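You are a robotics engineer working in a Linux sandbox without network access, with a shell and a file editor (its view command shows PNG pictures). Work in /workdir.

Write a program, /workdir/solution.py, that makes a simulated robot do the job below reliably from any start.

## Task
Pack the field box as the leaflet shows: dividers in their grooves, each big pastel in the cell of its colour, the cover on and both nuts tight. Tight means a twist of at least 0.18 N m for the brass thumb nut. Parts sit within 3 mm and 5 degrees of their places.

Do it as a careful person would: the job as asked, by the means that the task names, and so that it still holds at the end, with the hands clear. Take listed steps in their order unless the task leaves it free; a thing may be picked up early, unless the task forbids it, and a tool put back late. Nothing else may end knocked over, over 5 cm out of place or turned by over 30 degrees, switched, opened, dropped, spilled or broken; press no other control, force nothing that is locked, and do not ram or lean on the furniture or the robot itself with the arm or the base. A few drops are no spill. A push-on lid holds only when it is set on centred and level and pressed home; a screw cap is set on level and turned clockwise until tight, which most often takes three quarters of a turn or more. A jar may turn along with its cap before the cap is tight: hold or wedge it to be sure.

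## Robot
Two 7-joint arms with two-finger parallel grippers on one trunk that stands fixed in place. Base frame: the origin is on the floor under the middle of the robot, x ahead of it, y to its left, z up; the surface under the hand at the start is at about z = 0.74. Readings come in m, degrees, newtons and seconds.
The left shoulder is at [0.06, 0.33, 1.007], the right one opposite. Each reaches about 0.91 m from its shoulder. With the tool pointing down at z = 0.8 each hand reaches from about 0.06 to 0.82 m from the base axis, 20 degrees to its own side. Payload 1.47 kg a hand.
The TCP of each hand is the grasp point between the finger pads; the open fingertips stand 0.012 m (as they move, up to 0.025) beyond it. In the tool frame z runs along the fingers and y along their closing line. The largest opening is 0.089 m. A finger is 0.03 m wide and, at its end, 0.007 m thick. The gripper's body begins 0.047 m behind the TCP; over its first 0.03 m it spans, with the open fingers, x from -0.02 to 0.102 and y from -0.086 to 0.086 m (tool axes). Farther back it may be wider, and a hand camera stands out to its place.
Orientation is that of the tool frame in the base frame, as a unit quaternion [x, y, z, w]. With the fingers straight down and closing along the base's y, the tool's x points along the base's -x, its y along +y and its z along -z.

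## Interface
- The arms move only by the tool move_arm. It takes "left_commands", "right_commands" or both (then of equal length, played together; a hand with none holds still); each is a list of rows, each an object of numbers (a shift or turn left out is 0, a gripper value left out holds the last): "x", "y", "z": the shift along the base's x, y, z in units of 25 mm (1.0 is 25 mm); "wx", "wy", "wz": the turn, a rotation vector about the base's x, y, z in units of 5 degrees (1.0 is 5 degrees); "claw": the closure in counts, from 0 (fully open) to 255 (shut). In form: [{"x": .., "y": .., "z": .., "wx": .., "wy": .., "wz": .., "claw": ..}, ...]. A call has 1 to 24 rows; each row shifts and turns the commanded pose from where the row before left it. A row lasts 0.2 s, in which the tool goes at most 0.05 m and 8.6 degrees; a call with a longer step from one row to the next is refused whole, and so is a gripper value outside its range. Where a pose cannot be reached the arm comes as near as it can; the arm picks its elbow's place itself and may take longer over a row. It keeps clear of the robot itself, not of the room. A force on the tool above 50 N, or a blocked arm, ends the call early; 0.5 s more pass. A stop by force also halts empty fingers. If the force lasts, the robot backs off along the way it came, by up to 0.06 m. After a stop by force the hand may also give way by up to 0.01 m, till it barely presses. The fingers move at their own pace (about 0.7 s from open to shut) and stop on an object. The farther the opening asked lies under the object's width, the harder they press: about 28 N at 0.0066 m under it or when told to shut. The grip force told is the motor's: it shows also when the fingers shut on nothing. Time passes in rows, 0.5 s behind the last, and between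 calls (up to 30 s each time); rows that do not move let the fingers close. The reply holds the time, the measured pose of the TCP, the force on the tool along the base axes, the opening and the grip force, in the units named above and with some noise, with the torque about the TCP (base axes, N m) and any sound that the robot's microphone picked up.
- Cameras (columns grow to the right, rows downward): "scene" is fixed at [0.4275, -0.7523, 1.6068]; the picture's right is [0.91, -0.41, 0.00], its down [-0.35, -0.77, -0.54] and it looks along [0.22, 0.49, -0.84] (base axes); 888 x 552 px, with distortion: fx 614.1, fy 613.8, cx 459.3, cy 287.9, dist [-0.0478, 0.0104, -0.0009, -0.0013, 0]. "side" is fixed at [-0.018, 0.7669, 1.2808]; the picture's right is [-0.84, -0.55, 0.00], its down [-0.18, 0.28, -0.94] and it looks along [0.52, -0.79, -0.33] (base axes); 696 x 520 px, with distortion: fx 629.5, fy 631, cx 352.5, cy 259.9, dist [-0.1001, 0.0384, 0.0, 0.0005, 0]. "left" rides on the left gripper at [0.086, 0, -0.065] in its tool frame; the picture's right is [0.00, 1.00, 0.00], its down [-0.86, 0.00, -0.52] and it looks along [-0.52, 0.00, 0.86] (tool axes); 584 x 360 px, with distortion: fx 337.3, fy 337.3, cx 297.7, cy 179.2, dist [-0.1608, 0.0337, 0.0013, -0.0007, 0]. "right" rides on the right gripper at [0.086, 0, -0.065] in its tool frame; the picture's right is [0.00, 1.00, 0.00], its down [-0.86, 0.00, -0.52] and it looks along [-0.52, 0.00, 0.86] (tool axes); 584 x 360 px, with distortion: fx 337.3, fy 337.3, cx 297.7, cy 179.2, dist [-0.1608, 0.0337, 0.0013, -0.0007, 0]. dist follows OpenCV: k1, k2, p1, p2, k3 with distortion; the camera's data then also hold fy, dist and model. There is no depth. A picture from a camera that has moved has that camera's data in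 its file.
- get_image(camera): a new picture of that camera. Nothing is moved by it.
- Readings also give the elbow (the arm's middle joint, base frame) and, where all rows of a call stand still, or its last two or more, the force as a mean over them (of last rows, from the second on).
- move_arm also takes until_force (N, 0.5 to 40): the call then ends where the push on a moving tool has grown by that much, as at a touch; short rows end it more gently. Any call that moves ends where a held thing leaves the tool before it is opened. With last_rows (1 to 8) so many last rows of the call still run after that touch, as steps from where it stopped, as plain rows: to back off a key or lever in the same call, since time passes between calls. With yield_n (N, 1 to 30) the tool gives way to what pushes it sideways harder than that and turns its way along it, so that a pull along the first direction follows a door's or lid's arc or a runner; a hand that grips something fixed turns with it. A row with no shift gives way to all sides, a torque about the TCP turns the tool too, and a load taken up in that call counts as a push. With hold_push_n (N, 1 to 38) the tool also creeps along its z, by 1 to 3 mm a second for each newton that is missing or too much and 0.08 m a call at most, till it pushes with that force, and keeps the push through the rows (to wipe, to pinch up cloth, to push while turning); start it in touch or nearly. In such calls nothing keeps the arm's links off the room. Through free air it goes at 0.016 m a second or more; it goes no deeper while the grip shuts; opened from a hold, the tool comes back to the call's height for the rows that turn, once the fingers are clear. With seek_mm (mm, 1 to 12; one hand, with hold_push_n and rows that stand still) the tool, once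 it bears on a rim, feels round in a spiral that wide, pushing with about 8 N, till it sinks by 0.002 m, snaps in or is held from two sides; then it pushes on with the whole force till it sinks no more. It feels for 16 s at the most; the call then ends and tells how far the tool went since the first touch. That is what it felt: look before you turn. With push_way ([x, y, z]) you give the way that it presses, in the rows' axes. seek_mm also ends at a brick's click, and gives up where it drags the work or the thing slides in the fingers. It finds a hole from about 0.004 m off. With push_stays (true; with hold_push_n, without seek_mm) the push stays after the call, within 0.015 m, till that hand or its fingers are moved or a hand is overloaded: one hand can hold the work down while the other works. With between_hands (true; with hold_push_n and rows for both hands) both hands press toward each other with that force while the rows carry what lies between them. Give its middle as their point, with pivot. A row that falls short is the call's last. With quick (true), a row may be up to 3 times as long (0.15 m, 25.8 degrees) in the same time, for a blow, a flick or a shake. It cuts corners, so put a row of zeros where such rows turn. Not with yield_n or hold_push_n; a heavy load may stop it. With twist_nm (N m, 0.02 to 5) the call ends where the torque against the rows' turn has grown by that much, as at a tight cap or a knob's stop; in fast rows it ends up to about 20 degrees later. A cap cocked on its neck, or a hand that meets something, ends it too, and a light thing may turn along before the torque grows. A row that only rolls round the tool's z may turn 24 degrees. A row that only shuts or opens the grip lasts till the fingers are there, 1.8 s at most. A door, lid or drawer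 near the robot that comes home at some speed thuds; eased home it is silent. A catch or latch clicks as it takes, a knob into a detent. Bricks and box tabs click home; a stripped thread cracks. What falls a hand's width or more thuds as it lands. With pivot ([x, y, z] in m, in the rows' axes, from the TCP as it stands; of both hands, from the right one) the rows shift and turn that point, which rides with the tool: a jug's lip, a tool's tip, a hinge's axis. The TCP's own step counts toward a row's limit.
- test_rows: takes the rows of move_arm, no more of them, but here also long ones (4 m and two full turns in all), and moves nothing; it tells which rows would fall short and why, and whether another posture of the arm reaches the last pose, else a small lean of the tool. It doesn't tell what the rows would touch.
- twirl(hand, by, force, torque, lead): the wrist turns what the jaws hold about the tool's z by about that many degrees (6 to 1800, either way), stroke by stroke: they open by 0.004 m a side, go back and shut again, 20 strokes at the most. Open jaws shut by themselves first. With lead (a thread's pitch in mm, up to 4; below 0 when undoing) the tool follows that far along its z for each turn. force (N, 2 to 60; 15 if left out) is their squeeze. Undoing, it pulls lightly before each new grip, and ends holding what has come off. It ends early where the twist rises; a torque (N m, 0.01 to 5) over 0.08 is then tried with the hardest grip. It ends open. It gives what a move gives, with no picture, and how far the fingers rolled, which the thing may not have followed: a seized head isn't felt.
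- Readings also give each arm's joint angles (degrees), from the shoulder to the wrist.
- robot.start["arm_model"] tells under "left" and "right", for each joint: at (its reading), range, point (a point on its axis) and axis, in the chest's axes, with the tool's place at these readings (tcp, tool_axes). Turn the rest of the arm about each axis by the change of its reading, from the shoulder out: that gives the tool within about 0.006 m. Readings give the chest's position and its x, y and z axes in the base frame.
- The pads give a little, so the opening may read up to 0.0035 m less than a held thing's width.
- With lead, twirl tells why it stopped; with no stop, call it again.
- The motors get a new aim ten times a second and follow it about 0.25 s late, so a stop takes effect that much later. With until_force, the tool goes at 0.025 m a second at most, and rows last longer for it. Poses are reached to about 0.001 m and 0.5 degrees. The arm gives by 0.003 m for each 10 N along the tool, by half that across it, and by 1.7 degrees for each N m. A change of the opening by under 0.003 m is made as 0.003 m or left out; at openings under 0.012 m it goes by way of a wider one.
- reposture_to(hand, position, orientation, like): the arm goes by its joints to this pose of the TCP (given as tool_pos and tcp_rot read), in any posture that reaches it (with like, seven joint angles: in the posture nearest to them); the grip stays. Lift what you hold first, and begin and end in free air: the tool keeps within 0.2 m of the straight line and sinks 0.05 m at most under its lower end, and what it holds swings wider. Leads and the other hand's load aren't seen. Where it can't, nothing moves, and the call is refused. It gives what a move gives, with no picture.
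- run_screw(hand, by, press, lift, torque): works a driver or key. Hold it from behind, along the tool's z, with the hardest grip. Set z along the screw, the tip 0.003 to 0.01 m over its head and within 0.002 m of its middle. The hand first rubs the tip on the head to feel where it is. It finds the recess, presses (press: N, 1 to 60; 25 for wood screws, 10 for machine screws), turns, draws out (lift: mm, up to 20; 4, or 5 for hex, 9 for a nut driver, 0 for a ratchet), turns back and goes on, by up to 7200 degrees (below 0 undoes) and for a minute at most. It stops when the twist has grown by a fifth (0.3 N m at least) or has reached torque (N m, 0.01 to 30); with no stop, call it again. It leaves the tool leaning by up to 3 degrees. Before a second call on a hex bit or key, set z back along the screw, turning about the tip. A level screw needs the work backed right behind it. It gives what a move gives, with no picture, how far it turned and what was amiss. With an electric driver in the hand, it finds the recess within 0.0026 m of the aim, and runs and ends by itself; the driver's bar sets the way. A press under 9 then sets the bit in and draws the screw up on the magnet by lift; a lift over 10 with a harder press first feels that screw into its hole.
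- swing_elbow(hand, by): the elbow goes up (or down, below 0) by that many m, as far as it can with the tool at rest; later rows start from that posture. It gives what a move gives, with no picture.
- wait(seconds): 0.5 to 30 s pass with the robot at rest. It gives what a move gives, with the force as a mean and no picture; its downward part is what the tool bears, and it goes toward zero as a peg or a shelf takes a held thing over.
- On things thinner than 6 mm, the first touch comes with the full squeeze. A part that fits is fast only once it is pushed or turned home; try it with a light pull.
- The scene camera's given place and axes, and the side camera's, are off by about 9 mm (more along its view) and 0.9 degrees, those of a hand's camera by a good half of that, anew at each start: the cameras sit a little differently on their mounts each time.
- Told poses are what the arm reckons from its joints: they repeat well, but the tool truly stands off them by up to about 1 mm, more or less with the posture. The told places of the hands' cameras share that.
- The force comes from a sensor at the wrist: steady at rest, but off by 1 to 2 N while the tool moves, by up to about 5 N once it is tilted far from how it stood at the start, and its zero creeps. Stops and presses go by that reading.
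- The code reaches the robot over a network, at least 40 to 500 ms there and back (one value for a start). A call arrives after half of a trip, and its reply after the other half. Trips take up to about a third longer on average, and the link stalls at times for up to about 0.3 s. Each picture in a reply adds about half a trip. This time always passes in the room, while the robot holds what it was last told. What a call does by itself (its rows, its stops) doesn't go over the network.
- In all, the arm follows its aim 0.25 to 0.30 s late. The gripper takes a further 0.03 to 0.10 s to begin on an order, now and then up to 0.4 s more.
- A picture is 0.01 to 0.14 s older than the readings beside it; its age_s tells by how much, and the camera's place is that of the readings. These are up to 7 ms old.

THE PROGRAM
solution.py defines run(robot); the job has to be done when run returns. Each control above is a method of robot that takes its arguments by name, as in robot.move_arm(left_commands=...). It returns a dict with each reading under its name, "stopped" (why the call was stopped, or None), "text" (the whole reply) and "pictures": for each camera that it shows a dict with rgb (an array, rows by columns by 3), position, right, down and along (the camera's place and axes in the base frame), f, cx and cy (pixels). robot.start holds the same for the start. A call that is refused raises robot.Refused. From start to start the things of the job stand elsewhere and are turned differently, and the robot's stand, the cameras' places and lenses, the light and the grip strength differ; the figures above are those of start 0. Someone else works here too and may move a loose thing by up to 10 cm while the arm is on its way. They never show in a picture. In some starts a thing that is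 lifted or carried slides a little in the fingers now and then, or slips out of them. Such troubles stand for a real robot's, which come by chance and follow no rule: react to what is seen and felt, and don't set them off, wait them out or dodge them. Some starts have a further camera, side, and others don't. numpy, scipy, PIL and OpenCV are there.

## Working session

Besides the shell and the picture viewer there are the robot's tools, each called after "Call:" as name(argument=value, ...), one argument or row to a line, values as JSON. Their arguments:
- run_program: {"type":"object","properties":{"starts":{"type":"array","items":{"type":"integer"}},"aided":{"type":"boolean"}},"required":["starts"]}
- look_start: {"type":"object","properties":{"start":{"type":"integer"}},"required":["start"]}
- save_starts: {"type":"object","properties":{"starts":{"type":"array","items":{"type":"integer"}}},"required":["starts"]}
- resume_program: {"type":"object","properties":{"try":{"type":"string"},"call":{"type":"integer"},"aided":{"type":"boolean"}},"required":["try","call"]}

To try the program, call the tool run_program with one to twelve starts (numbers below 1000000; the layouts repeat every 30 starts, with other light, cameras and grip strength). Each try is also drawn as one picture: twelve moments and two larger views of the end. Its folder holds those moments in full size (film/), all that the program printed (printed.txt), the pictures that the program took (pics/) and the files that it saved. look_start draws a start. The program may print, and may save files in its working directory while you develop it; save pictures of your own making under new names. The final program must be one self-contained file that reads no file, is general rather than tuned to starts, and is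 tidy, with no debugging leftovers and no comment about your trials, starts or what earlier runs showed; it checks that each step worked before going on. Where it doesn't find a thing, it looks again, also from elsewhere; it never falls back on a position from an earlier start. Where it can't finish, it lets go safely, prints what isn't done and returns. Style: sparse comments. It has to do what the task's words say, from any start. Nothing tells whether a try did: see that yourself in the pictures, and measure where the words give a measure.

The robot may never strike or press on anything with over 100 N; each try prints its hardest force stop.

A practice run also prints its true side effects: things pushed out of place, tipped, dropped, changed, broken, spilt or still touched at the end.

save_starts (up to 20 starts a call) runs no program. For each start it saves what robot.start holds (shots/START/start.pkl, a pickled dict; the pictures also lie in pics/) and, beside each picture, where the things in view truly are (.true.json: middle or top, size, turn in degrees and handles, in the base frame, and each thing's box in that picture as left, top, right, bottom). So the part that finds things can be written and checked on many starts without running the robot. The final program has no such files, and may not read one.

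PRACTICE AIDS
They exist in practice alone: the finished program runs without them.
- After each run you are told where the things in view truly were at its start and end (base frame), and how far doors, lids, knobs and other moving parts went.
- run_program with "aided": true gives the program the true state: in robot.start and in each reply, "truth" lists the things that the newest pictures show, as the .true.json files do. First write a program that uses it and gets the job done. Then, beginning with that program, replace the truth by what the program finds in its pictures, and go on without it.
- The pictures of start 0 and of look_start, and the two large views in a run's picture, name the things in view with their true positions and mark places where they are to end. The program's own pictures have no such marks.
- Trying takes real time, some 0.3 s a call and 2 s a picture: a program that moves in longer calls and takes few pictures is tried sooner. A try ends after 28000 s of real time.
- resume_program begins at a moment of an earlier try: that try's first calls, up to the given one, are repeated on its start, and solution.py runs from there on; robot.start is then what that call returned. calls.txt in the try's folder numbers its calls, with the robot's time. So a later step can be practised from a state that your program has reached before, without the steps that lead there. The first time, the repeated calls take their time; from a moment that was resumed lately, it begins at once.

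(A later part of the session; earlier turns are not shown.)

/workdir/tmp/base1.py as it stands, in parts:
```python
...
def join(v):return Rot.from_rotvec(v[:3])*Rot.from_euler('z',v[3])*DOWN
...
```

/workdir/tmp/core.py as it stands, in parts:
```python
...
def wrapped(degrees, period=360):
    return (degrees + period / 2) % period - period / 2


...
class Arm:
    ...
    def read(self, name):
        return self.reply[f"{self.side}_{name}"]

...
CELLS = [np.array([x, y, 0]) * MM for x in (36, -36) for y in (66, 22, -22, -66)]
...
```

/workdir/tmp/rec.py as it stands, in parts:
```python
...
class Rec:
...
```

Call:
run_program(
  starts=[120,121,122,125,126,127,128,130,141,143,144,146],
  aided=true,
)

```text
start 120: the program ran to its end; ended at 1289 s after 665 calls; force stops 0; side effects: none; picture: runs/033_start120/film.png
truly, at the start (base frame, m): long divider middle [0.598, -0.2, 0.763], turned -90.0 degrees; short divider middle [0.613, 0.06, 0.763], turned -90.0 degrees; short divider middle [0.555, 0.06, 0.763], turned -90.0 degrees; short divider middle [0.568, -0.46, 0.763], turned -90.0 degrees; big yellow pastel middle [0.668, -0.484, 0.761], turned 0.0 degrees; big orange pastel middle [0.768, -0.541, 0.761], turned 0.0 degrees; big red pastel middle [0.632, -0.366, 0.762], turned -69.0 degrees; big brown pastel middle [0.768, -0.427, 0.761], turned 0.0 degrees; big green pastel middle [0.609, -0.594, 0.757], turned -69.0 degrees; big teal pastel middle [0.768, -0.37, 0.761], turned 0.0 degrees; big blue pastel middle [0.767, -0.484, 0.761], turned 0.0 degrees; big purple pastel middle [0.668, -0.427, 0.761], turned 0.0 degrees; field box cover middle [0.741, 0.055, 0.767], turned -90.0 degrees; brass thumb nut middle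 [0.475, -0.263, 0.747], turned 106.0 degrees; brass thumb nut middle [0.482, -0.373, 0.747], turned -57.0 degrees; packing board middle [0.673, -0.2, 0.749], turned -90.0 degrees
truly, at the end (base frame, m): long divider middle [0.73, -0.201, 0.771], turned 90.0 degrees; short divider middle [0.73, -0.156, 0.771], turned 180.0 degrees; short divider middle [0.73, -0.201, 0.771], turned 180.0 degrees; short divider middle [0.73, -0.244, 0.771], turned 0.0 degrees; big yellow pastel middle [0.695, -0.134, 0.769], turned -1.0 degrees; big orange pastel middle [0.695, -0.178, 0.769], turned -1.0 degrees; big red pastel middle [0.695, -0.222, 0.769], turned -1.0 degrees; big brown pastel middle [0.694, -0.266, 0.77], turned 0.0 degrees; big green pastel middle [0.766, -0.134, 0.769], turned -2.0 degrees; big teal pastel middle [0.766, -0.179, 0.769], turned 1.0 degrees; big blue pastel middle [0.766, -0.222, 0.769], turned -1.0 degrees; big purple pastel middle [0.767, -0.267, 0.769], turned 1.0 degrees; field box cover middle [0.73, -0.201, 0.801], turned -90.0 degrees; brass thumb nut middle [0.731, -0.101, 0.798], turned 81.0 degrees; brass thumb nut middle [0.73, -0.3, 0.798], turned -88.0 degrees; walnut field box middle [0.73, -0.201, 0.777], turned -90.0 degrees
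The field box is packed.

start 121: the program ran to its end; ended at 1386 s after 687 calls; force stops 0; side effects: none; picture: runs/033_start121/film.png
truly, at the start (base frame, m): long divider middle [0.598, -0.2, 0.763], turned -90.0 degrees; short divider middle [0.613, 0.06, 0.763], turned -90.0 degrees; short divider middle [0.555, 0.06, 0.763], turned -90.0 degrees; short divider middle [0.568, -0.46, 0.763], turned -90.0 degrees; big yellow pastel middle [0.519, -0.53, 0.761], turned -41.0 degrees; big orange pastel middle [0.768, -0.541, 0.761], turned 0.0 degrees; big red pastel middle [0.668, -0.37, 0.761], turned 0.0 degrees; big brown pastel middle [0.768, -0.427, 0.761], turned 0.0 degrees; big green pastel middle [0.524, -0.412, 0.761], turned 75.0 degrees; big teal pastel middle [0.768, -0.37, 0.761], turned 0.0 degrees; big blue pastel middle [0.768, -0.484, 0.761], turned 0.0 degrees; big purple pastel middle [0.626, -0.432, 0.761], turned 69.0 degrees; field box cover middle [0.741, 0.055, 0.767], turned -90.0 degrees; brass thumb nut middle [0.482, -0.227, 0.747], turned 104.0 degrees; brass thumb nut middle [0.498, -0.055, 0.747], turned 49.0 degrees; packing board middle [0.673, -0.2, 0.749], turned -90.0 degrees
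truly, at the end (base frame, m): long divider middle [0.73, -0.201, 0.771], turned 90.0 degrees; short divider middle [0.73, -0.156, 0.771], turned -180.0 degrees; short divider middle [0.73, -0.244, 0.771], turned -180.0 degrees; short divider middle [0.731, -0.2, 0.771], turned 0.0 degrees; big yellow pastel middle [0.695, -0.134, 0.769], turned -1.0 degrees; big orange pastel middle [0.696, -0.179, 0.769], turned 0.0 degrees; big red pastel middle [0.696, -0.221, 0.769], turned 3.0 degrees; big brown pastel middle [0.695, -0.265, 0.769], turned 1.0 degrees; big green pastel middle [0.766, -0.136, 0.769], turned 0.0 degrees; big teal pastel middle [0.765, -0.177, 0.769], turned 0.0 degrees; big blue pastel middle [0.766, -0.222, 0.769], turned 0.0 degrees; big purple pastel middle [0.767, -0.267, 0.769], turned 1.0 degrees; field box cover middle [0.729, -0.2, 0.801], turned -90.0 degrees; brass thumb nut middle [0.73, -0.3, 0.798], turned 61.0 degrees; brass thumb nut middle [0.73, -0.101, 0.798], turned 38.0 degrees; walnut field box middle [0.73, -0.201, 0.777], turned -90.0 degrees
short divider: it slipped out of the fingers
The field box is packed.

start 122: the program ran to its end; ended at 1579 s after 778 calls; force stops 0; side effects: none; picture: runs/033_start122/film.png
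truly, at the start (base frame, m): long divider middle [0.598, -0.2, 0.763], turned -90.0 degrees; short divider middle [0.613, 0.06, 0.763], turned -90.0 degrees; short divider middle [0.555, 0.06, 0.763], turned -90.0 degrees; short divider middle [0.568, -0.46, 0.763], turned -90.0 degrees; big yellow pastel middle [0.616, -0.499, 0.761], turned -163.0 degrees; big orange pastel middle [0.807, -0.541, 0.762], turned -119.0 degrees; big red pastel middle [0.615, -0.363, 0.761], turned -12.0 degrees; big brown pastel middle [0.768, -0.427, 0.761], turned 0.0 degrees; big green pastel middle [0.502, -0.444, 0.758], turned -18.0 degrees; big teal pastel middle [0.768, -0.37, 0.761], turned 0.0 degrees; big blue pastel middle [0.578, -0.585, 0.76], turned 83.0 degrees; big purple pastel middle [0.668, -0.427, 0.761], turned 0.0 degrees; field box cover middle [0.741, 0.055, 0.767], turned -90.0 degrees; brass thumb nut middle [0.466, -0.165, 0.747], turned 50.0 degrees; brass thumb nut middle [0.501, -0.396, 0.75], turned -18.0 degrees; packing board middle [0.673, -0.2, 0.749], turned -90.0 degrees
truly, at the end (base frame, m): long divider middle [0.73, -0.201, 0.771], turned 90.0 degrees; short divider middle [0.73, -0.156, 0.771], turned 180.0 degrees; short divider middle [0.73, -0.2, 0.771], turned 180.0 degrees; short divider middle [0.73, -0.245, 0.771], turned 180.0 degrees; big yellow pastel middle [0.695, -0.134, 0.769], turned 180.0 degrees; big orange pastel middle [0.694, -0.177, 0.769], turned 177.0 degrees; big red pastel middle [0.695, -0.221, 0.769], turned 0.0 degrees; big brown pastel middle [0.694, -0.267, 0.77], turned 0.0 degrees; big green pastel middle [0.767, -0.136, 0.769], turned -1.0 degrees; big teal pastel middle [0.766, -0.179, 0.769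], turned -1.0 degrees; big blue pastel middle [0.766, -0.222, 0.769], turned 179.0 degrees; big purple pastel middle [0.767, -0.267, 0.769], turned 0.0 degrees; field box cover middle [0.731, -0.201, 0.801], turned -90.0 degrees; brass thumb nut middle [0.73, -0.101, 0.798], turned 21.0 degrees; brass thumb nut middle [0.73, -0.3, 0.798], turned -141.0 degrees; walnut field box middle [0.73, -0.2, 0.777], turned -90.0 degrees
short divider: it slipped out of the fingers
The field box is packed.

start 125: the program ran to its end; ended at 1570 s after 751 calls; force stops 0; side effects: none; picture: runs/033_start125/film.png
truly, at the start (base frame, m): long divider middle [0.598, -0.2, 0.763], turned -90.0 degrees; short divider middle [0.613, 0.06, 0.763], turned -90.0 degrees; short divider middle [0.555, 0.06, 0.763], turned -90.0 degrees; short divider middle [0.568, -0.46, 0.763], turned -90.0 degrees; big yellow pastel middle [0.668, -0.484, 0.761], turned 0.0 degrees; big orange pastel middle [0.729, -0.549, 0.761], turned 84.0 degrees; big red pastel middle [0.668, -0.37, 0.761], turned 0.0 degrees; big brown pastel middle [0.768, -0.427, 0.761], turned 0.0 degrees; big green pastel middle [0.506, -0.422, 0.759], turned -176.0 degrees; big teal pastel middle [0.603, -0.325, 0.761], turned -169.0 degrees; big blue pastel middle [0.768, -0.484, 0.761], turned 0.0 degrees; big purple pastel middle [0.668, -0.427, 0.761], turned 0.0 degrees; field box cover middle [0.741, 0.055, 0.767], turned -90.0 degrees; brass thumb nut middle [0.515, -0.021, 0.758], turned -76.0 degrees; brass thumb nut middle [0.517, -0.327, 0.758], turned -5.0 degrees
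truly, at the end (base frame, m): long divider middle [0.73, -0.2, 0.771], turned 90.0 degrees; short divider middle [0.73, -0.157, 0.771], turned 180.0 degrees; short divider middle [0.73, -0.244, 0.771], turned 180.0 degrees; short divider middle [0.73, -0.201, 0.771], turned 0.0 degrees; big yellow pastel middle [0.695, -0.134, 0.769], turned -1.0 degrees; big orange pastel middle [0.694, -0.178, 0.769], turned 179.0 degrees; big red pastel middle [0.696, -0.222, 0.769], turned 1.0 degrees; big brown pastel middle [0.694, -0.265, 0.77], turned 0.0 degrees; big green pastel middle [0.766, -0.134, 0.769], turned -2.0 degrees; big teal pastel middle [0.767, -0.177, 0.769], turned -180.0 degrees; big blue pastel middle [0.767, -0.222, 0.769], turned 1.0 degrees; big purple pastel middle [0.766, -0.266, 0.769], turned -1.0 degrees; field box cover middle [0.73, -0.2, 0.801], turned -90.0 degrees; brass thumb nut middle [0.731, -0.101, 0.798], turned -122.0 degrees; brass thumb nut middle [0.73, -0.3, 0.798], turned -42.0 degrees; walnut field box middle [0.73, -0.201, 0.777], turned -90.0 degrees
short divider: it slipped out of the fingers
The field box is packed.

start 126: the program ran to its end; ended at 1367 s after 687 calls; force stops 0; side effects: none; picture: runs/033_start126/film.png
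truly, at the start (base frame, m): long divider middle [0.598, -0.2, 0.763], turned -90.0 degrees; short divider middle [0.613, 0.06, 0.763], turned -90.0 degrees; short divider middle [0.555, 0.06, 0.763], turned -90.0 degrees; short divider middle [0.568, -0.46, 0.763], turned -90.0 degrees; big yellow pastel middle [0.48, -0.448, 0.75], turned -99.0 degrees; big orange pastel middle [0.768, -0.541, 0.761], turned 0.0 degrees; big red pastel middle [0.627, -0.305, 0.761], turned 89.0 degrees; big brown pastel middle [0.712, -0.364, 0.761], turned 88.0 degrees; big green pastel middle [0.7, -0.625, 0.75], turned -17.0 degrees; big teal pastel middle [0.768, -0.37, 0.761], turned 0.0 degrees; big blue pastel middle [0.768, -0.484, 0.761], turned 0.0 degrees; big purple pastel middle [0.668, -0.427, 0.761], turned 0.0 degrees; field box cover middle [0.741, 0.055, 0.767], turned -90.0 degrees; brass thumb nut middle [0.459, -0.061, 0.747], turned 16.0 degrees; brass thumb nut middle [0.547, -0.313, 0.758], turned 82.0 degrees
truly, at the end (base frame, m): long divider middle [0.73, -0.2, 0.771], turned 90.0 degrees; short divider middle [0.73, -0.156, 0.771], turned -180.0 degrees; short divider middle [0.73, -0.244, 0.771], turned -180.0 degrees; short divider middle [0.729, -0.2, 0.771], turned 0.0 degrees; big yellow pastel middle [0.696, -0.135, 0.769], turned 1.0 degrees; big orange pastel middle [0.695, -0.178, 0.769], turned 1.0 degrees; big red pastel middle [0.695, -0.222, 0.769], turned 0.0 degrees; big brown pastel middle [0.694, -0.266, 0.769], turned 179.0 degrees; big green pastel middle [0.767, -0.133, 0.769], turned 0.0 degrees; big teal pastel middle [0.767, -0.179, 0.769], turned 0.0 degrees; big blue pastel middle [0.766, -0.222, 0.769], turned 0.0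 degrees; big purple pastel middle [0.767, -0.267, 0.77], turned 0.0 degrees; field box cover middle [0.729, -0.201, 0.801], turned -90.0 degrees; brass thumb nut middle [0.73, -0.3, 0.798], turned -41.0 degrees; brass thumb nut middle [0.73, -0.101, 0.798], turned 65.0 degrees; walnut field box middle [0.73, -0.2, 0.777], turned -90.0 degrees
The field box is packed.

start 127: the program ran to its end; ended at 1425 s after 766 calls; force stops 0; side effects: none; picture: runs/033_start127/film.png
truly, at the start (base frame, m): long divider middle [0.548, -0.25, 0.763], turned -90.0 degrees; short divider middle [0.563, 0.01, 0.763], turned -90.0 degrees; short divider middle [0.505, 0.01, 0.763], turned -90.0 degrees; short divider middle [0.518, -0.51, 0.763], turned -90.0 degrees; big yellow pastel middle [0.577, -0.525, 0.761], turned 156.0 degrees; big orange pastel middle [0.718, -0.591, 0.761], turned 0.0 degrees; big red pastel middle [0.579, -0.411, 0.761], turned -71.0 degrees; big brown pastel middle [0.718, -0.477, 0.761], turned 0.0 degrees; big green pastel middle [0.739, -0.67, 0.75], turned 14.0 degrees; big teal pastel middle [0.718, -0.42, 0.761], turned 0.0 degrees; big blue pastel middle [0.47, -0.566, 0.761], turned -38.0 degrees; big purple pastel middle [0.618, -0.477, 0.761], turned 0.0 degrees; field box cover middle [0.699, 0.003, 0.767], turned 86.0 degrees; brass thumb nut middle [0.481, -0.169, 0.758], turned -171.0 degrees; brass thumb nut middle [0.412, -0.239, 0.747], turned -62.0 degrees; packing board middle [0.623, -0.25, 0.749], turned -90.0 degrees
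truly, at the end (base frame, m): long divider middle [0.68, -0.25, 0.771], turned 90.0 degrees; short divider middle [0.68, -0.25, 0.771], turned -180.0 degrees; short divider middle [0.68, -0.294, 0.771], turned -180.0 degrees; short divider middle [0.68, -0.206, 0.771], turned 0.0 degrees; big yellow pastel middle [0.644, -0.184, 0.769], turned -179.0 degrees; big orange pastel middle [0.645, -0.227, 0.769], turned -1.0 degrees; big red pastel middle [0.646, -0.272, 0.769], turned 1.0 degrees; big brown pastel middle [0.644, -0.317, 0.769], turned 0.0 degrees; big green pastel middle [0.717, -0.183, 0.769], turned -1.0 degrees; big teal pastel middle [0.717, -0.227, 0.77], turned 0.0 degrees; big blue pastel middle [0.716, -0.272, 0.769], turned 0.0 degrees; big purple pastel middle [0.718, -0.316, 0.769], turned -1.0 degrees; field box cover middle [0.68, -0.251, 0.801], turned 90.0 degrees; brass thumb nut middle [0.681, -0.35, 0.798], turned 146.0 degrees; brass thumb nut middle [0.68, -0.151, 0.798], turned -87.0 degrees; walnut field box middle [0.68, -0.25, 0.777], turned -90.0 degrees
short divider: it slipped out of the fingers
The field box is packed.

start 128: the program ran to its end; ended at 1406 s after 784 calls; force stops 0; side effects: none; picture: runs/033_start128/film.png
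truly, at the start (base frame, m): long divider middle [0.598, -0.2, 0.763], turned -90.0 degrees; short divider middle [0.613, 0.06, 0.763], turned -90.0 degrees; short divider middle [0.555, 0.06, 0.763], turned -90.0 degrees; short divider middle [0.568, -0.46, 0.763], turned -90.0 degrees; big yellow pastel middle [0.502, -0.534, 0.758], turned 147.0 degrees; big orange pastel middle [0.517, -0.46, 0.761], turned 91.0 degrees; big red pastel middle [0.668, -0.37, 0.761], turned 0.0 degrees; big brown pastel middle [0.768, -0.427, 0.761], turned 0.0 degrees; big green pastel middle [0.707, -0.543, 0.761], turned -103.0 degrees; big teal pastel middle [0.768, -0.37, 0.761], turned 0.0 degrees; big blue pastel middle [0.623, -0.524, 0.761], turned -91.0 degrees; big purple pastel middle [0.668, -0.427, 0.761], turned 0.0 degrees; field box cover middle [0.741, 0.055, 0.767], turned -90.0 degrees; brass thumb nut middle [0.467, 0.041, 0.747], turned -111.0 degrees; brass thumb nut middle [0.458, -0.379, 0.747], turned -152.0 degrees
truly, at the end (base frame, m): long divider middle [0.73, -0.199, 0.771], turned 90.0 degrees; short divider middle [0.729, -0.156, 0.771], turned -180.0 degrees; short divider middle [0.73, -0.244, 0.771], turned -180.0 degrees; short divider middle [0.73, -0.2, 0.771], turned 0.0 degrees; big yellow pastel middle [0.695, -0.134, 0.769], turned -180.0 degrees; big orange pastel middle [0.694, -0.177, 0.769], turned 180.0 degrees; big red pastel middle [0.696, -0.222, 0.769], turned 1.0 degrees; big brown pastel middle [0.694, -0.266, 0.769], turned 2.0 degrees; big green pastel middle [0.766, -0.132, 0.769], turned 0.0 degrees; big teal pastel middle [0.767, -0.177, 0.769], turned 3.0 degrees; big blue pastel middle [0.767, -0.221, 0.769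], turned 1.0 degrees; big purple pastel middle [0.767, -0.267, 0.769], turned 1.0 degrees; field box cover middle [0.73, -0.2, 0.801], turned -90.0 degrees; brass thumb nut middle [0.73, -0.1, 0.798], turned -168.0 degrees; brass thumb nut middle [0.731, -0.299, 0.798], turned 178.0 degrees; walnut field box middle [0.73, -0.199, 0.777], turned -90.0 degrees
The field box is packed.

start 130: the program ran to its end; ended at 1299 s after 693 calls; force stops 0; side effects: none; picture: runs/033_start130/film.png
truly, at the start (base frame, m): long divider middle [0.548, -0.25, 0.763], turned -90.0 degrees; short divider middle [0.563, 0.01, 0.763], turned -90.0 degrees; short divider middle [0.505, 0.01, 0.763], turned -90.0 degrees; short divider middle [0.518, -0.51, 0.763], turned -90.0 degrees; big yellow pastel middle [0.554, -0.627, 0.761], turned 28.0 degrees; big orange pastel middle [0.728, -0.643, 0.757], turned 129.0 degrees; big red pastel middle [0.618, -0.42, 0.761], turned 0.0 degrees; big brown pastel middle [0.718, -0.477, 0.761], turned 0.0 degrees; big green pastel middle [0.648, -0.62, 0.761], turned 94.0 degrees; big teal pastel middle [0.718, -0.42, 0.761], turned 0.0 degrees; big blue pastel middle [0.717, -0.534, 0.761], turned 0.0 degrees; big purple pastel middle [0.618, -0.477, 0.761], turned 0.0 degrees; field box cover middle [0.691, 0.005, 0.767], turned -90.0 degrees; brass thumb nut middle [0.469, -0.077, 0.758], turned 82.0 degrees; brass thumb nut middle [0.495, -0.373, 0.758], turned 75.0 degrees
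truly, at the end (base frame, m): long divider middle [0.68, -0.251, 0.771], turned 90.0 degrees; short divider middle [0.68, -0.207, 0.771], turned -180.0 degrees; short divider middle [0.68, -0.25, 0.771], turned -180.0 degrees; short divider middle [0.68, -0.295, 0.771], turned 0.0 degrees; big yellow pastel middle [0.645, -0.185, 0.769], turned 1.0 degrees; big orange pastel middle [0.643, -0.229, 0.769], turned 180.0 degrees; big red pastel middle [0.643, -0.273, 0.769], turned 1.0 degrees; big brown pastel middle [0.644, -0.317, 0.77], turned 1.0 degrees; big green pastel middle [0.717, -0.183, 0.769], turned 179.0 degrees; big teal pastel middle [0.717, -0.229, 0.769], turned 1.0 degrees; big blue pastel middle [0.717, -0.273, 0.769], turned 0.0 degrees; big purple pastel middle [0.717, -0.318, 0.769], turned 0.0 degrees; field box cover middle [0.68, -0.251, 0.801], turned -90.0 degrees; brass thumb nut middle [0.68, -0.35, 0.798], turned 24.0 degrees; brass thumb nut middle [0.68, -0.151, 0.798], turned 48.0 degrees; walnut field box middle [0.68, -0.251, 0.777], turned -90.0 degrees
The field box is packed.

start 141: the program ran to its end; ended at 1449 s after 783 calls; force stops 0; side effects: none; picture: runs/033_start141/film.png
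truly, at the start (base frame, m): long divider middle [0.598, -0.2, 0.763], turned -90.0 degrees; short divider middle [0.613, 0.06, 0.763], turned -90.0 degrees; short divider middle [0.555, 0.06, 0.763], turned -90.0 degrees; short divider middle [0.568, -0.46, 0.763], turned -90.0 degrees; big yellow pastel middle [0.626, -0.483, 0.762], turned -4.0 degrees; big orange pastel middle [0.732, -0.546, 0.761], turned 99.0 degrees; big red pastel middle [0.668, -0.37, 0.761], turned 0.0 degrees; big brown pastel middle [0.768, -0.427, 0.761], turned 0.0 degrees; big green pastel middle [0.499, -0.445, 0.757], turned 177.0 degrees; big teal pastel middle [0.768, -0.37, 0.761], turned 0.0 degrees; big blue pastel middle [0.768, -0.484, 0.761], turned 0.0 degrees; big purple pastel middle [0.668, -0.427, 0.761], turned 0.0 degrees; field box cover middle [0.741, 0.055, 0.767], turned -90.0 degrees; brass thumb nut middle [0.458, -0.334, 0.747], turned 61.0 degrees; brass thumb nut middle [0.559, -0.163, 0.758], turned -136.0 degrees; packing board middle [0.673, -0.2, 0.749], turned -90.0 degrees
truly, at the end (base frame, m): long divider middle [0.731, -0.201, 0.771], turned 90.0 degrees; short divider middle [0.73, -0.156, 0.771], turned 180.0 degrees; short divider middle [0.73, -0.244, 0.771], turned 180.0 degrees; short divider middle [0.73, -0.201, 0.771], turned 0.0 degrees; big yellow pastel middle [0.696, -0.134, 0.769], turned -1.0 degrees; big orange pastel middle [0.694, -0.177, 0.769], turned 179.0 degrees; big red pastel middle [0.695, -0.223, 0.769], turned 1.0 degrees; big brown pastel middle [0.694, -0.267, 0.769], turned 0.0 degrees; big green pastel middle [0.767, -0.133, 0.769], turned 178.0 degrees; big teal pastel middle [0.766, -0.18, 0.769], turned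 0.0 degrees; big blue pastel middle [0.767, -0.224, 0.769], turned 0.0 degrees; big purple pastel middle [0.767, -0.267, 0.769], turned 0.0 degrees; field box cover middle [0.73, -0.201, 0.801], turned -90.0 degrees; brass thumb nut middle [0.731, -0.101, 0.798], turned 54.0 degrees; brass thumb nut middle [0.73, -0.3, 0.798], turned 173.0 degrees; walnut field box middle [0.731, -0.201, 0.777], turned -90.0 degrees
The field box is packed.

start 143: the program ran to its end; ended at 1415 s after 719 calls; force stops 0; side effects: none; picture: runs/033_start143/film.png
truly, at the start (base frame, m): long divider middle [0.548, -0.25, 0.763], turned -90.0 degrees; short divider middle [0.563, 0.01, 0.763], turned -90.0 degrees; short divider middle [0.505, 0.01, 0.763], turned -90.0 degrees; short divider middle [0.518, -0.51, 0.763], turned -90.0 degrees; big yellow pastel middle [0.557, -0.541, 0.761], turned 92.0 degrees; big orange pastel middle [0.715, -0.669, 0.75], turned 173.0 degrees; big red pastel middle [0.567, -0.426, 0.761], turned 33.0 degrees; big brown pastel middle [0.754, -0.479, 0.762], turned 67.0 degrees; big green pastel middle [0.471, -0.54, 0.761], turned 50.0 degrees; big teal pastel middle [0.718, -0.42, 0.761], turned 0.0 degrees; big blue pastel middle [0.692, -0.559, 0.761], turned -14.0 degrees; big purple pastel middle [0.65, -0.435, 0.761], turned 75.0 degrees; field box cover middle [0.68, 0.011, 0.767], turned 102.0 degrees; brass thumb nut middle [0.501, -0.333, 0.758], turned -1.0 degrees; brass thumb nut middle [0.49, -0.192, 0.758], turned 180.0 degrees
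truly, at the end (base frame, m): long divider middle [0.68, -0.251, 0.771], turned -90.0 degrees; short divider middle [0.68, -0.251, 0.771], turned 180.0 degrees; short divider middle [0.68, -0.294, 0.771], turned 180.0 degrees; short divider middle [0.68, -0.206, 0.771], turned 180.0 degrees; big yellow pastel middle [0.645, -0.185, 0.769], turned 179.0 degrees; big orange pastel middle [0.646, -0.228, 0.769], turned 178.0 degrees; big red pastel middle [0.646, -0.272, 0.769], turned -1.0 degrees; big brown pastel middle [0.644, -0.317, 0.77], turned -1.0 degrees; big green pastel middle [0.716, -0.184, 0.769], turned 1.0 degrees; big teal pastel middle [0.717, -0.228, 0.77], turned -1.0 degrees; big blue pastel middle [0.717, -0.273, 0.769], turned 1.0 degrees; big purple pastel middle [0.717, -0.317, 0.77], turned -1.0 degrees; field box cover middle [0.68, -0.251, 0.801], turned 90.0 degrees; brass thumb nut middle [0.68, -0.35, 0.798], turned -34.0 degrees; brass thumb nut middle [0.681, -0.151, 0.798], turned 142.0 degrees; walnut field box middle [0.681, -0.251, 0.777], turned -90.0 degrees
long divider: it has slid in the fingers
The field box is packed.

start 144: the program ran to its end; ended at 1348 s after 687 calls; force stops 0; side effects: none; picture: runs/033_start144/film.png
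truly, at the start (base frame, m): long divider middle [0.598, -0.2, 0.763], turned -90.0 degrees; short divider middle [0.613, 0.06, 0.763], turned -90.0 degrees; short divider middle [0.555, 0.06, 0.763], turned -90.0 degrees; short divider middle [0.568, -0.46, 0.763], turned -90.0 degrees; big yellow pastel middle [0.702, -0.481, 0.762], turned -94.0 degrees; big orange pastel middle [0.733, -0.588, 0.759], turned -80.0 degrees; big red pastel middle [0.606, -0.35, 0.761], turned 102.0 degrees; big brown pastel middle [0.768, -0.427, 0.761], turned 0.0 degrees; big green pastel middle [0.674, -0.594, 0.757], turned 109.0 degrees; big teal pastel middle [0.768, -0.37, 0.761], turned 0.0 degrees; big blue pastel middle [0.767, -0.484, 0.761], turned 0.0 degrees; big purple pastel middle [0.668, -0.427, 0.761], turned 0.0 degrees; field box cover middle [0.741, 0.055, 0.767], turned -90.0 degrees; brass thumb nut middle [0.522, -0.184, 0.758], turned -17.0 degrees; brass thumb nut middle [0.447, 0.001, 0.747], turned 120.0 degrees
truly, at the end (base frame, m): long divider middle [0.73, -0.2, 0.771], turned 90.0 degrees; short divider middle [0.73, -0.2, 0.771], turned 180.0 degrees; short divider middle [0.73, -0.156, 0.771], turned 180.0 degrees; short divider middle [0.729, -0.244, 0.771], turned 0.0 degrees; big yellow pastel middle [0.695, -0.134, 0.769], turned -1.0 degrees; big orange pastel middle [0.696, -0.178, 0.769], turned 1.0 degrees; big red pastel middle [0.694, -0.223, 0.769], turned 180.0 degrees; big brown pastel middle [0.694, -0.267, 0.769], turned 1.0 degrees; big green pastel middle [0.767, -0.134, 0.77], turned 179.0 degrees; big teal pastel middle [0.767, -0.179, 0.769], turned 0.0 degrees; big blue pastel middle [0.767, -0.223, 0.769], turned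 0.0 degrees; big purple pastel middle [0.766, -0.268, 0.769], turned 1.0 degrees; field box cover middle [0.731, -0.201, 0.801], turned -90.0 degrees; brass thumb nut middle [0.73, -0.3, 0.798], turned -57.0 degrees; brass thumb nut middle [0.731, -0.101, 0.798], turned 55.0 degrees; walnut field box middle [0.73, -0.2, 0.777], turned -90.0 degrees
The field box is packed.

start 146: the program ran to its end; ended at 1628 s after 847 calls; force stops 0; side effects: none; picture: runs/033_start146/film.png
truly, at the start (base frame, m): long divider middle [0.598, -0.2, 0.763], turned -90.0 degrees; short divider middle [0.613, 0.06, 0.763], turned -90.0 degrees; short divider middle [0.555, 0.06, 0.763], turned -90.0 degrees; short divider middle [0.568, -0.46, 0.763], turned -90.0 degrees; big yellow pastel middle [0.505, -0.473, 0.759], turned -6.0 degrees; big orange pastel middle [0.768, -0.541, 0.761], turned 0.0 degrees; big red pastel middle [0.636, -0.376, 0.762], turned -165.0 degrees; big brown pastel middle [0.768, -0.427, 0.761], turned 0.0 degrees; big green pastel middle [0.599, -0.538, 0.761], turned 97.0 degrees; big teal pastel middle [0.732, -0.368, 0.761], turned 82.0 degrees; big blue pastel middle [0.744, -0.483, 0.762], turned 4.0 degrees; big purple pastel middle [0.668, -0.427, 0.761], turned 0.0 degrees; field box cover middle [0.741, 0.055, 0.767], turned -90.0 degrees; brass thumb nut middle [0.466, -0.194, 0.747], turned -103.0 degrees; brass thumb nut middle [0.477, -0.301, 0.747], turned -84.0 degrees; packing board middle [0.673, -0.2, 0.749], turned -90.0 degrees
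truly, at the end (base frame, m): long divider middle [0.73, -0.2, 0.771], turned 90.0 degrees; short divider middle [0.73, -0.157, 0.771], turned -180.0 degrees; short divider middle [0.73, -0.245, 0.771], turned -180.0 degrees; short divider middle [0.73, -0.2, 0.771], turned 0.0 degrees; big yellow pastel middle [0.696, -0.134, 0.769], turned 0.0 degrees; big orange pastel middle [0.694, -0.179, 0.769], turned 0.0 degrees; big red pastel middle [0.694, -0.223, 0.769], turned -180.0 degrees; big brown pastel middle [0.694, -0.266, 0.77], turned 0.0 degrees; big green pastel middle [0.766, -0.133, 0.769], turned 178.0 degrees; big teal pastel middle [0.766, -0.179, 0.769], turned 0.0 degrees; big blue pastel middle [0.766, -0.223, 0.769], turned -2.0 degrees; big purple pastel middle [0.767, -0.267, 0.769], turned -1.0 degrees; field box cover middle [0.73, -0.201, 0.801], turned -90.0 degrees; brass thumb nut middle [0.731, -0.3, 0.798], turned -136.0 degrees; brass thumb nut middle [0.73, -0.101, 0.798], turned -94.0 degrees; walnut field box middle [0.73, -0.201, 0.777], turned -90.0 degrees
The field box is packed.
```

```bash
cd /workdir; for d in runs/032_start{99,108,112} runs/033_start{121,122,125,127}; do echo "--- $d"; grep -n -B4 -A1 "slipped out" $d/log.txt | cut -c1-150; done; echo; grep -n -B9 -A8 "has slid" runs/033_start143/log.txt | cut -c1-160
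```

```text
--- runs/032_start99
41-  located short divider (555.9 59.9 776.4 y89.9 p-0.0 t0.0)  ERR(0.9 -0.1 0.9 y-0.1 tilt0)
42-  chose 0.00 [556.0 85.9 787.4|-0.0 0.0 89.9] rel [26.0 0.0 11.0|0.0 0.0 0.0] (0.004, 0.02, True, 0.0) [ 34  20   5 110  11  42 -58]
43-    149 r grip 0.0 -> 4.1 F [-0.1, 0.0, 0.6] z 787.0
44-      151 STOP stopped in row 5 (right hand): the held thing left the tool; the commanded pose is now the measured one
45:  !! move: it slipped out of the fingers
46-== short divider call 152 t=349 real=794
--- runs/032_start108
31-  located short divider (613.2 10.8 775.0 y90.1 p0.0 t0.0)  ERR(0.2 0.8 -0.5 y0.1 tilt0)
32-  chose 0.00 [613.1 36.8 785.9|0.0 0.0 90.1] rel [26.0 0.0 11.0|0.0 0.0 0.0] (0.004, 0.02, True, 0.0) [  5  26  29 104  -3  45 -56]
33-    117 r grip 0.0 -> 4.1 F [-0.3, -0.1, 0.3] z 786.0
34-      119 STOP stopped in row 5 (right hand): the held thing left the tool; the commanded pose is now the measured one
35:  !! move: it slipped out of the fingers
36-== short divider call 120 t=221 real=603
--
346-  located nut (455.2 -118.3 746.3 y-0.0 p-0.0 t0.0)  ERR(0.2 0.7 -0.7 y28.0 tilt0)
347-  chose 0.00 [455.2 -118.3 766.9|0.0 0.0 30.0] rel [0.0 0.0 20.6|0.0 0.0 0.0] (0.025500000000000002, 0.038, True, 0.0) [ 21   6  16 133 -17  31  5
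348-    790 r grip 0.0 -> 25.2 F [0.2, 0.0, 0.4] z 767.2
349-      793 STOP stopped in row 4 (right hand): the held thing left the tool; the commanded pose is now the measured one
350:  !! move: it slipped out of the fingers
351-== nut call 794 t=1340 real=2687
--- runs/032_start112
50-  located short divider (567.4 -460.1 775.1 y89.9 p-0.0 t0.0)  ERR(-0.6 -0.1 -0.4 y-0.1 tilt0)
51-  chose 0.00 [567.4 -486.1 786.1|-0.0 0.0 -90.1] rel [26.0 0.0 11.0|0.0 0.0 0.0] (0.004, 0.02, True, 0.0) [ 11  29 -22  97  -1  53  82]
52-    179 r grip 0.0 -> 4.0 F [0.2, 0.2, -0.5] z 786.1
53-      181 STOP stopped in row 1 (right hand): the held thing left the tool; the commanded pose is now the measured one
54:  !! move: it slipped out of the fingers
55-== short divider call 182 t=342 real=842
--- runs/033_start121
44-== short divider call 145 t=271 real=906
45-  located short divider (555.1 61.0 775.8 y90.2 p0.0 t0.0)  ERR(0.1 1.0 0.3 y0.2 tilt0)
46-  chose 0.00 [555.0 87.0 786.7|0.0 0.0 90.2] rel [26.0 0.0 11.0|0.0 0.0 0.0] (0.004, 0.02, True, 0.0) [ 11  23  30 109  -3  42 -48]
47-    155 r grip 0.0 -> 4.1 F [-0.5, 0.2, 0.3] z 786.7
48:  !! move: it slipped out of the fingers
49-      157 STOP stopped in row 1 (right hand): the held thing left the tool; the commanded pose is now the measured one
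--- runs/033_start122
48-  located short divider (568.3 -460.3 775.2 y90.0 p-0.0 t0.0)  ERR(0.3 -0.3 -0.3 y-0.0 tilt0)
49-  chose 0.00 [568.4 -434.3 786.2|-0.0 0.0 90.0] rel [26.0 0.0 11.0|0.0 0.0 0.0] (0.004, 0.02, True, 0.0) [ 10  29 -21  97  -1  53  82]
50-    157 r grip 0.0 -> 4.0 F [0.0, 0.1, -0.1] z 786.0
51-      159 STOP stopped in row 4 (right hand): the held thing left the tool; the commanded pose is now the measured one
52:  !! move: it slipped out of the fingers
53-== short divider call 160 t=310 real=967
--- runs/033_start125
22-  located short divider (613.6 59.8 775.8 y90.0 p-0.0 t0.0)  ERR(0.6 -0.2 0.3 y0.0 tilt0)
23-  chose 0.40 [613.6 84.1 786.7|4.0 0.0 90.0] rel [24.3 0.0 10.9|0.0 -4.0 0.0] (0.004, 0.02, True, 0.0) [ 12  31  26  97  -5  47 -51]
24-    86 r grip 0.0 -> 4.0 F [-0.9, -0.1, 0.9] z 786.8
25-      88 STOP stopped in row 4 (right hand): the held thing left the tool; the commanded pose is now the measured one
26:  !! move: it slipped out of the fingers
27-== short divider call 89 t=192 real=709
--- runs/033_start127
44-  located short divider (504.0 10.2 775.2 y90.1 p-0.0 t0.0)  ERR(-1.0 0.2 -0.3 y0.1 tilt0)
45-  chose 0.00 [504.0 36.2 786.2|-0.0 0.0 90.1] rel [26.0 0.0 11.0|0.0 0.0 0.0] (0.004, 0.02, True, 0.0) [-35  33  78 125 -34  44 -27]
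46-    156 r grip 0.0 -> 3.9 F [0.5, 0.4, 0.1] z 786.4
47-      158 STOP stopped in row 5 (right hand): the held thing left the tool; the commanded pose is now the measured one
48:  !! move: it slipped out of the fingers
49-== short divider call 159 t=279 real=935

3-all; missing []
4-box (681.0 -249.9 784.4 y0.0 p-0.0 t0.0) mount [3.6 -0.4 9.6|-0.2 0.2 0.3] (array([119.56736 , 123.805984, 129.11667 ], dtype=float32), np.float32(1.236064)) 
5-== long divider call 27 t=50 real=505
6-  located long divider (548.2 -249.8 775.7 y90.0 p-0.0 t0.0)  ERR(0.2 0.2 0.2 y0.0 tilt0)
7-  chose 0.00 [548.2 -223.8 786.7|-0.0 0.0 90.0] rel [26.0 0.0 11.0|0.0 0.0 0.0] (0.004, 0.02, True, 0.0) [-29  -1  34 136  18  45 -98]
8-    37 r grip 0.0 -> 3.8 F [-0.2, 0.2, 0.0] z 786.8
9-    42 r feel [609.0 -250.1 831.3|0.1 -0.4 -90.2] e [ 2.8  0.2 28.8] [ 0.1 -0.4 -0. ] F [-0.3, 0.2, -0.1] w 3.8 TOUCH 
10-   squared [0.0 -0.1 -10.9|-0.0 -0.2 0.0]
11-   held [12.2 0.1 -0.0|0.0 0.0 -0.1] 0.64  ERR(1.1 -11.2 -1.0 y-0.1 tilt6)
12:  !! put_divider: it has slid in the fingers
13-    50 r feel [548.7 -235.5 805.4|0.0 -0.2 90.2] e [0.5 0.2 9.8] [ 0.1 -0.1  0.1] F [-0.3, 0.4, -0.2] w 3.8 TOUCH 
14-    51 r grip 20.0 -> 19.8 F [-0.4, 0.5, -0.2] z 805.3
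15-== long divider call 53 t=127 real=612
16-   sight long divider  2 views to 17 r 0.03 None  cpu 1
17-   sight long divider  2 views to 17 r 0.13 None  cpu 3
18-   sight long divider  3 views to 20 r 0.5 None  cpu 5
19-all; missing ['long divider']
20-   sight long divider strayed 3 views to 20 r 0.5 (523.8 -260.9 760.8 y90.1 p-0.0 t87.5)  ERR(-0.8 0.2 -0.7 y0.1 tilt90) cpu 27
```

```bash
cd /workdir/tmp; cat > w11.py <<'E'
from rec import *
import glob
ORDER=['green','teal','blue','purple','yellow','orange','red','brown']
for d in sorted(glob.glob('/workdir/runs/%s_*'%sys.argv[1])):
    R=Rec(os.path.basename(d)); last={}
    for v in R.r['views']:
        for t in v['truth'] or []: last.setdefault(t['name'],[]).append(t)
    b=np.array(last['walnut field box'][-1]['centre']); out=[]
    for c,cell in zip(ORDER,CELLS):
        t=last['big %s pastel'%c][-1]; e=(np.array(t['centre'])-b-cell)[:2]*1e3
        out.append('%.1f/%d'%(np.hypot(*e),abs(wrapped(t['yaw'],180))))
    log=open(d+'/log.txt').read()
    print(os.path.basename(d),' '.join(out),'| tight',log.count('rose to the torque'),'tries',log.count('\n== '),'heard',log.count('HEARD'))
E
python w11.py 032; python w11.py 033; cd ..; grep -h HEARD runs/03[23]*/log.txt | sed 's/^ *[0-9]* HEARD//' | cut -c1-60 | sort | uniq -c | sort -rn | head
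```

```text
032_start106 1.4/2 1.0/0 2.0/1 0.0/1 1.0/1 0.0/1 0.0/0 1.0/0 | tight 1 tries 30 heard 0
032_start107 2.2/1 1.0/1 0.0/0 1.0/1 1.4/1 1.0/0 1.4/0 1.0/0 | tight 2 tries 20 heard 0
032_start108 1.4/0 1.4/1 1.0/1 0.0/1 1.0/0 2.0/1 1.4/2 1.4/2 | tight 2 tries 30 heard 0
032_start112 1.4/1 2.2/3 1.0/0 1.0/0 1.0/2 1.4/0 0.0/1 1.4/1 | tight 2 tries 31 heard 0
032_start115 3.2/0 1.0/1 2.0/2 1.0/2 1.0/1 1.0/1 1.0/2 1.4/1 | tight 2 tries 22 heard 0
032_start118 1.0/1 1.4/0 1.0/1 1.0/0 0.0/1 0.0/2 1.4/0 1.4/3 | tight 2 tries 24 heard 0
032_start119 2.0/2 1.0/0 1.0/2 1.4/0 0.0/0 2.2/2 1.0/2 0.0/0 | tight 2 tries 21 heard 0
032_start99 1.4/1 0.0/1 1.0/1 1.0/2 1.0/2 1.0/1 1.0/1 2.0/1 | tight 2 tries 25 heard 0
033_start120 1.0/2 0.0/1 1.0/1 1.0/1 1.4/1 1.4/1 1.4/1 1.0/0 | tight 2 tries 23 heard 0
033_start121 1.0/0 2.2/0 1.0/0 1.0/1 1.4/1 2.0/0 2.8/3 2.2/1 | tight 2 tries 25 heard 0
033_start122 2.2/1 1.0/1 0.0/1 1.4/0 1.0/0 1.0/3 1.4/0 1.0/0 | tight 2 tries 29 heard 0
033_start125 1.0/2 2.2/0 1.4/1 1.0/1 1.4/1 1.0/1 2.2/1 2.0/0 | tight 2 tries 26 heard 0
033_start126 1.4/0 1.4/0 0.0/0 1.4/0 2.2/1 1.0/1 1.0/0 0.0/1 | tight 2 tries 23 heard 0
033_start127 1.4/1 1.4/0 0.0/0 2.0/1 0.0/1 1.4/1 2.0/1 1.0/0 | tight 2 tries 25 heard 0
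033_start128 1.0/0 1.0/3 1.0/1 2.2/1 1.4/0 0.0/0 2.2/1 1.0/2 | tight 2 tries 26 heard 0
033_start130 2.2/1 1.0/1 1.0/0 1.4/0 1.0/1 1.0/0 1.0/1 0.0/1 | tight 2 tries 23 heard 0
033_start141 2.0/2 1.4/0 1.0/0 0.0/0 1.4/1 2.2/1 0.0/1 1.0/0 | tight 2 tries 27 heard 0
033_start143 1.4/1 1.0/1 0.0/1 0.0/1 0.0/1 1.4/2 1.4/1 1.0/1 | tight 2 tries 24 heard 0
033_start144 1.0/1 1.4/0 1.4/0 2.0/1 1.0/1 2.0/1 1.0/0 1.0/1 | tight 2 tries 23 heard 0
033_start146 2.0/2 0.0/0 0.0/2 1.0/1 2.2/0 0.0/0 0.0/0 1.0/0 | tight 2 tries 29 heard 0
```

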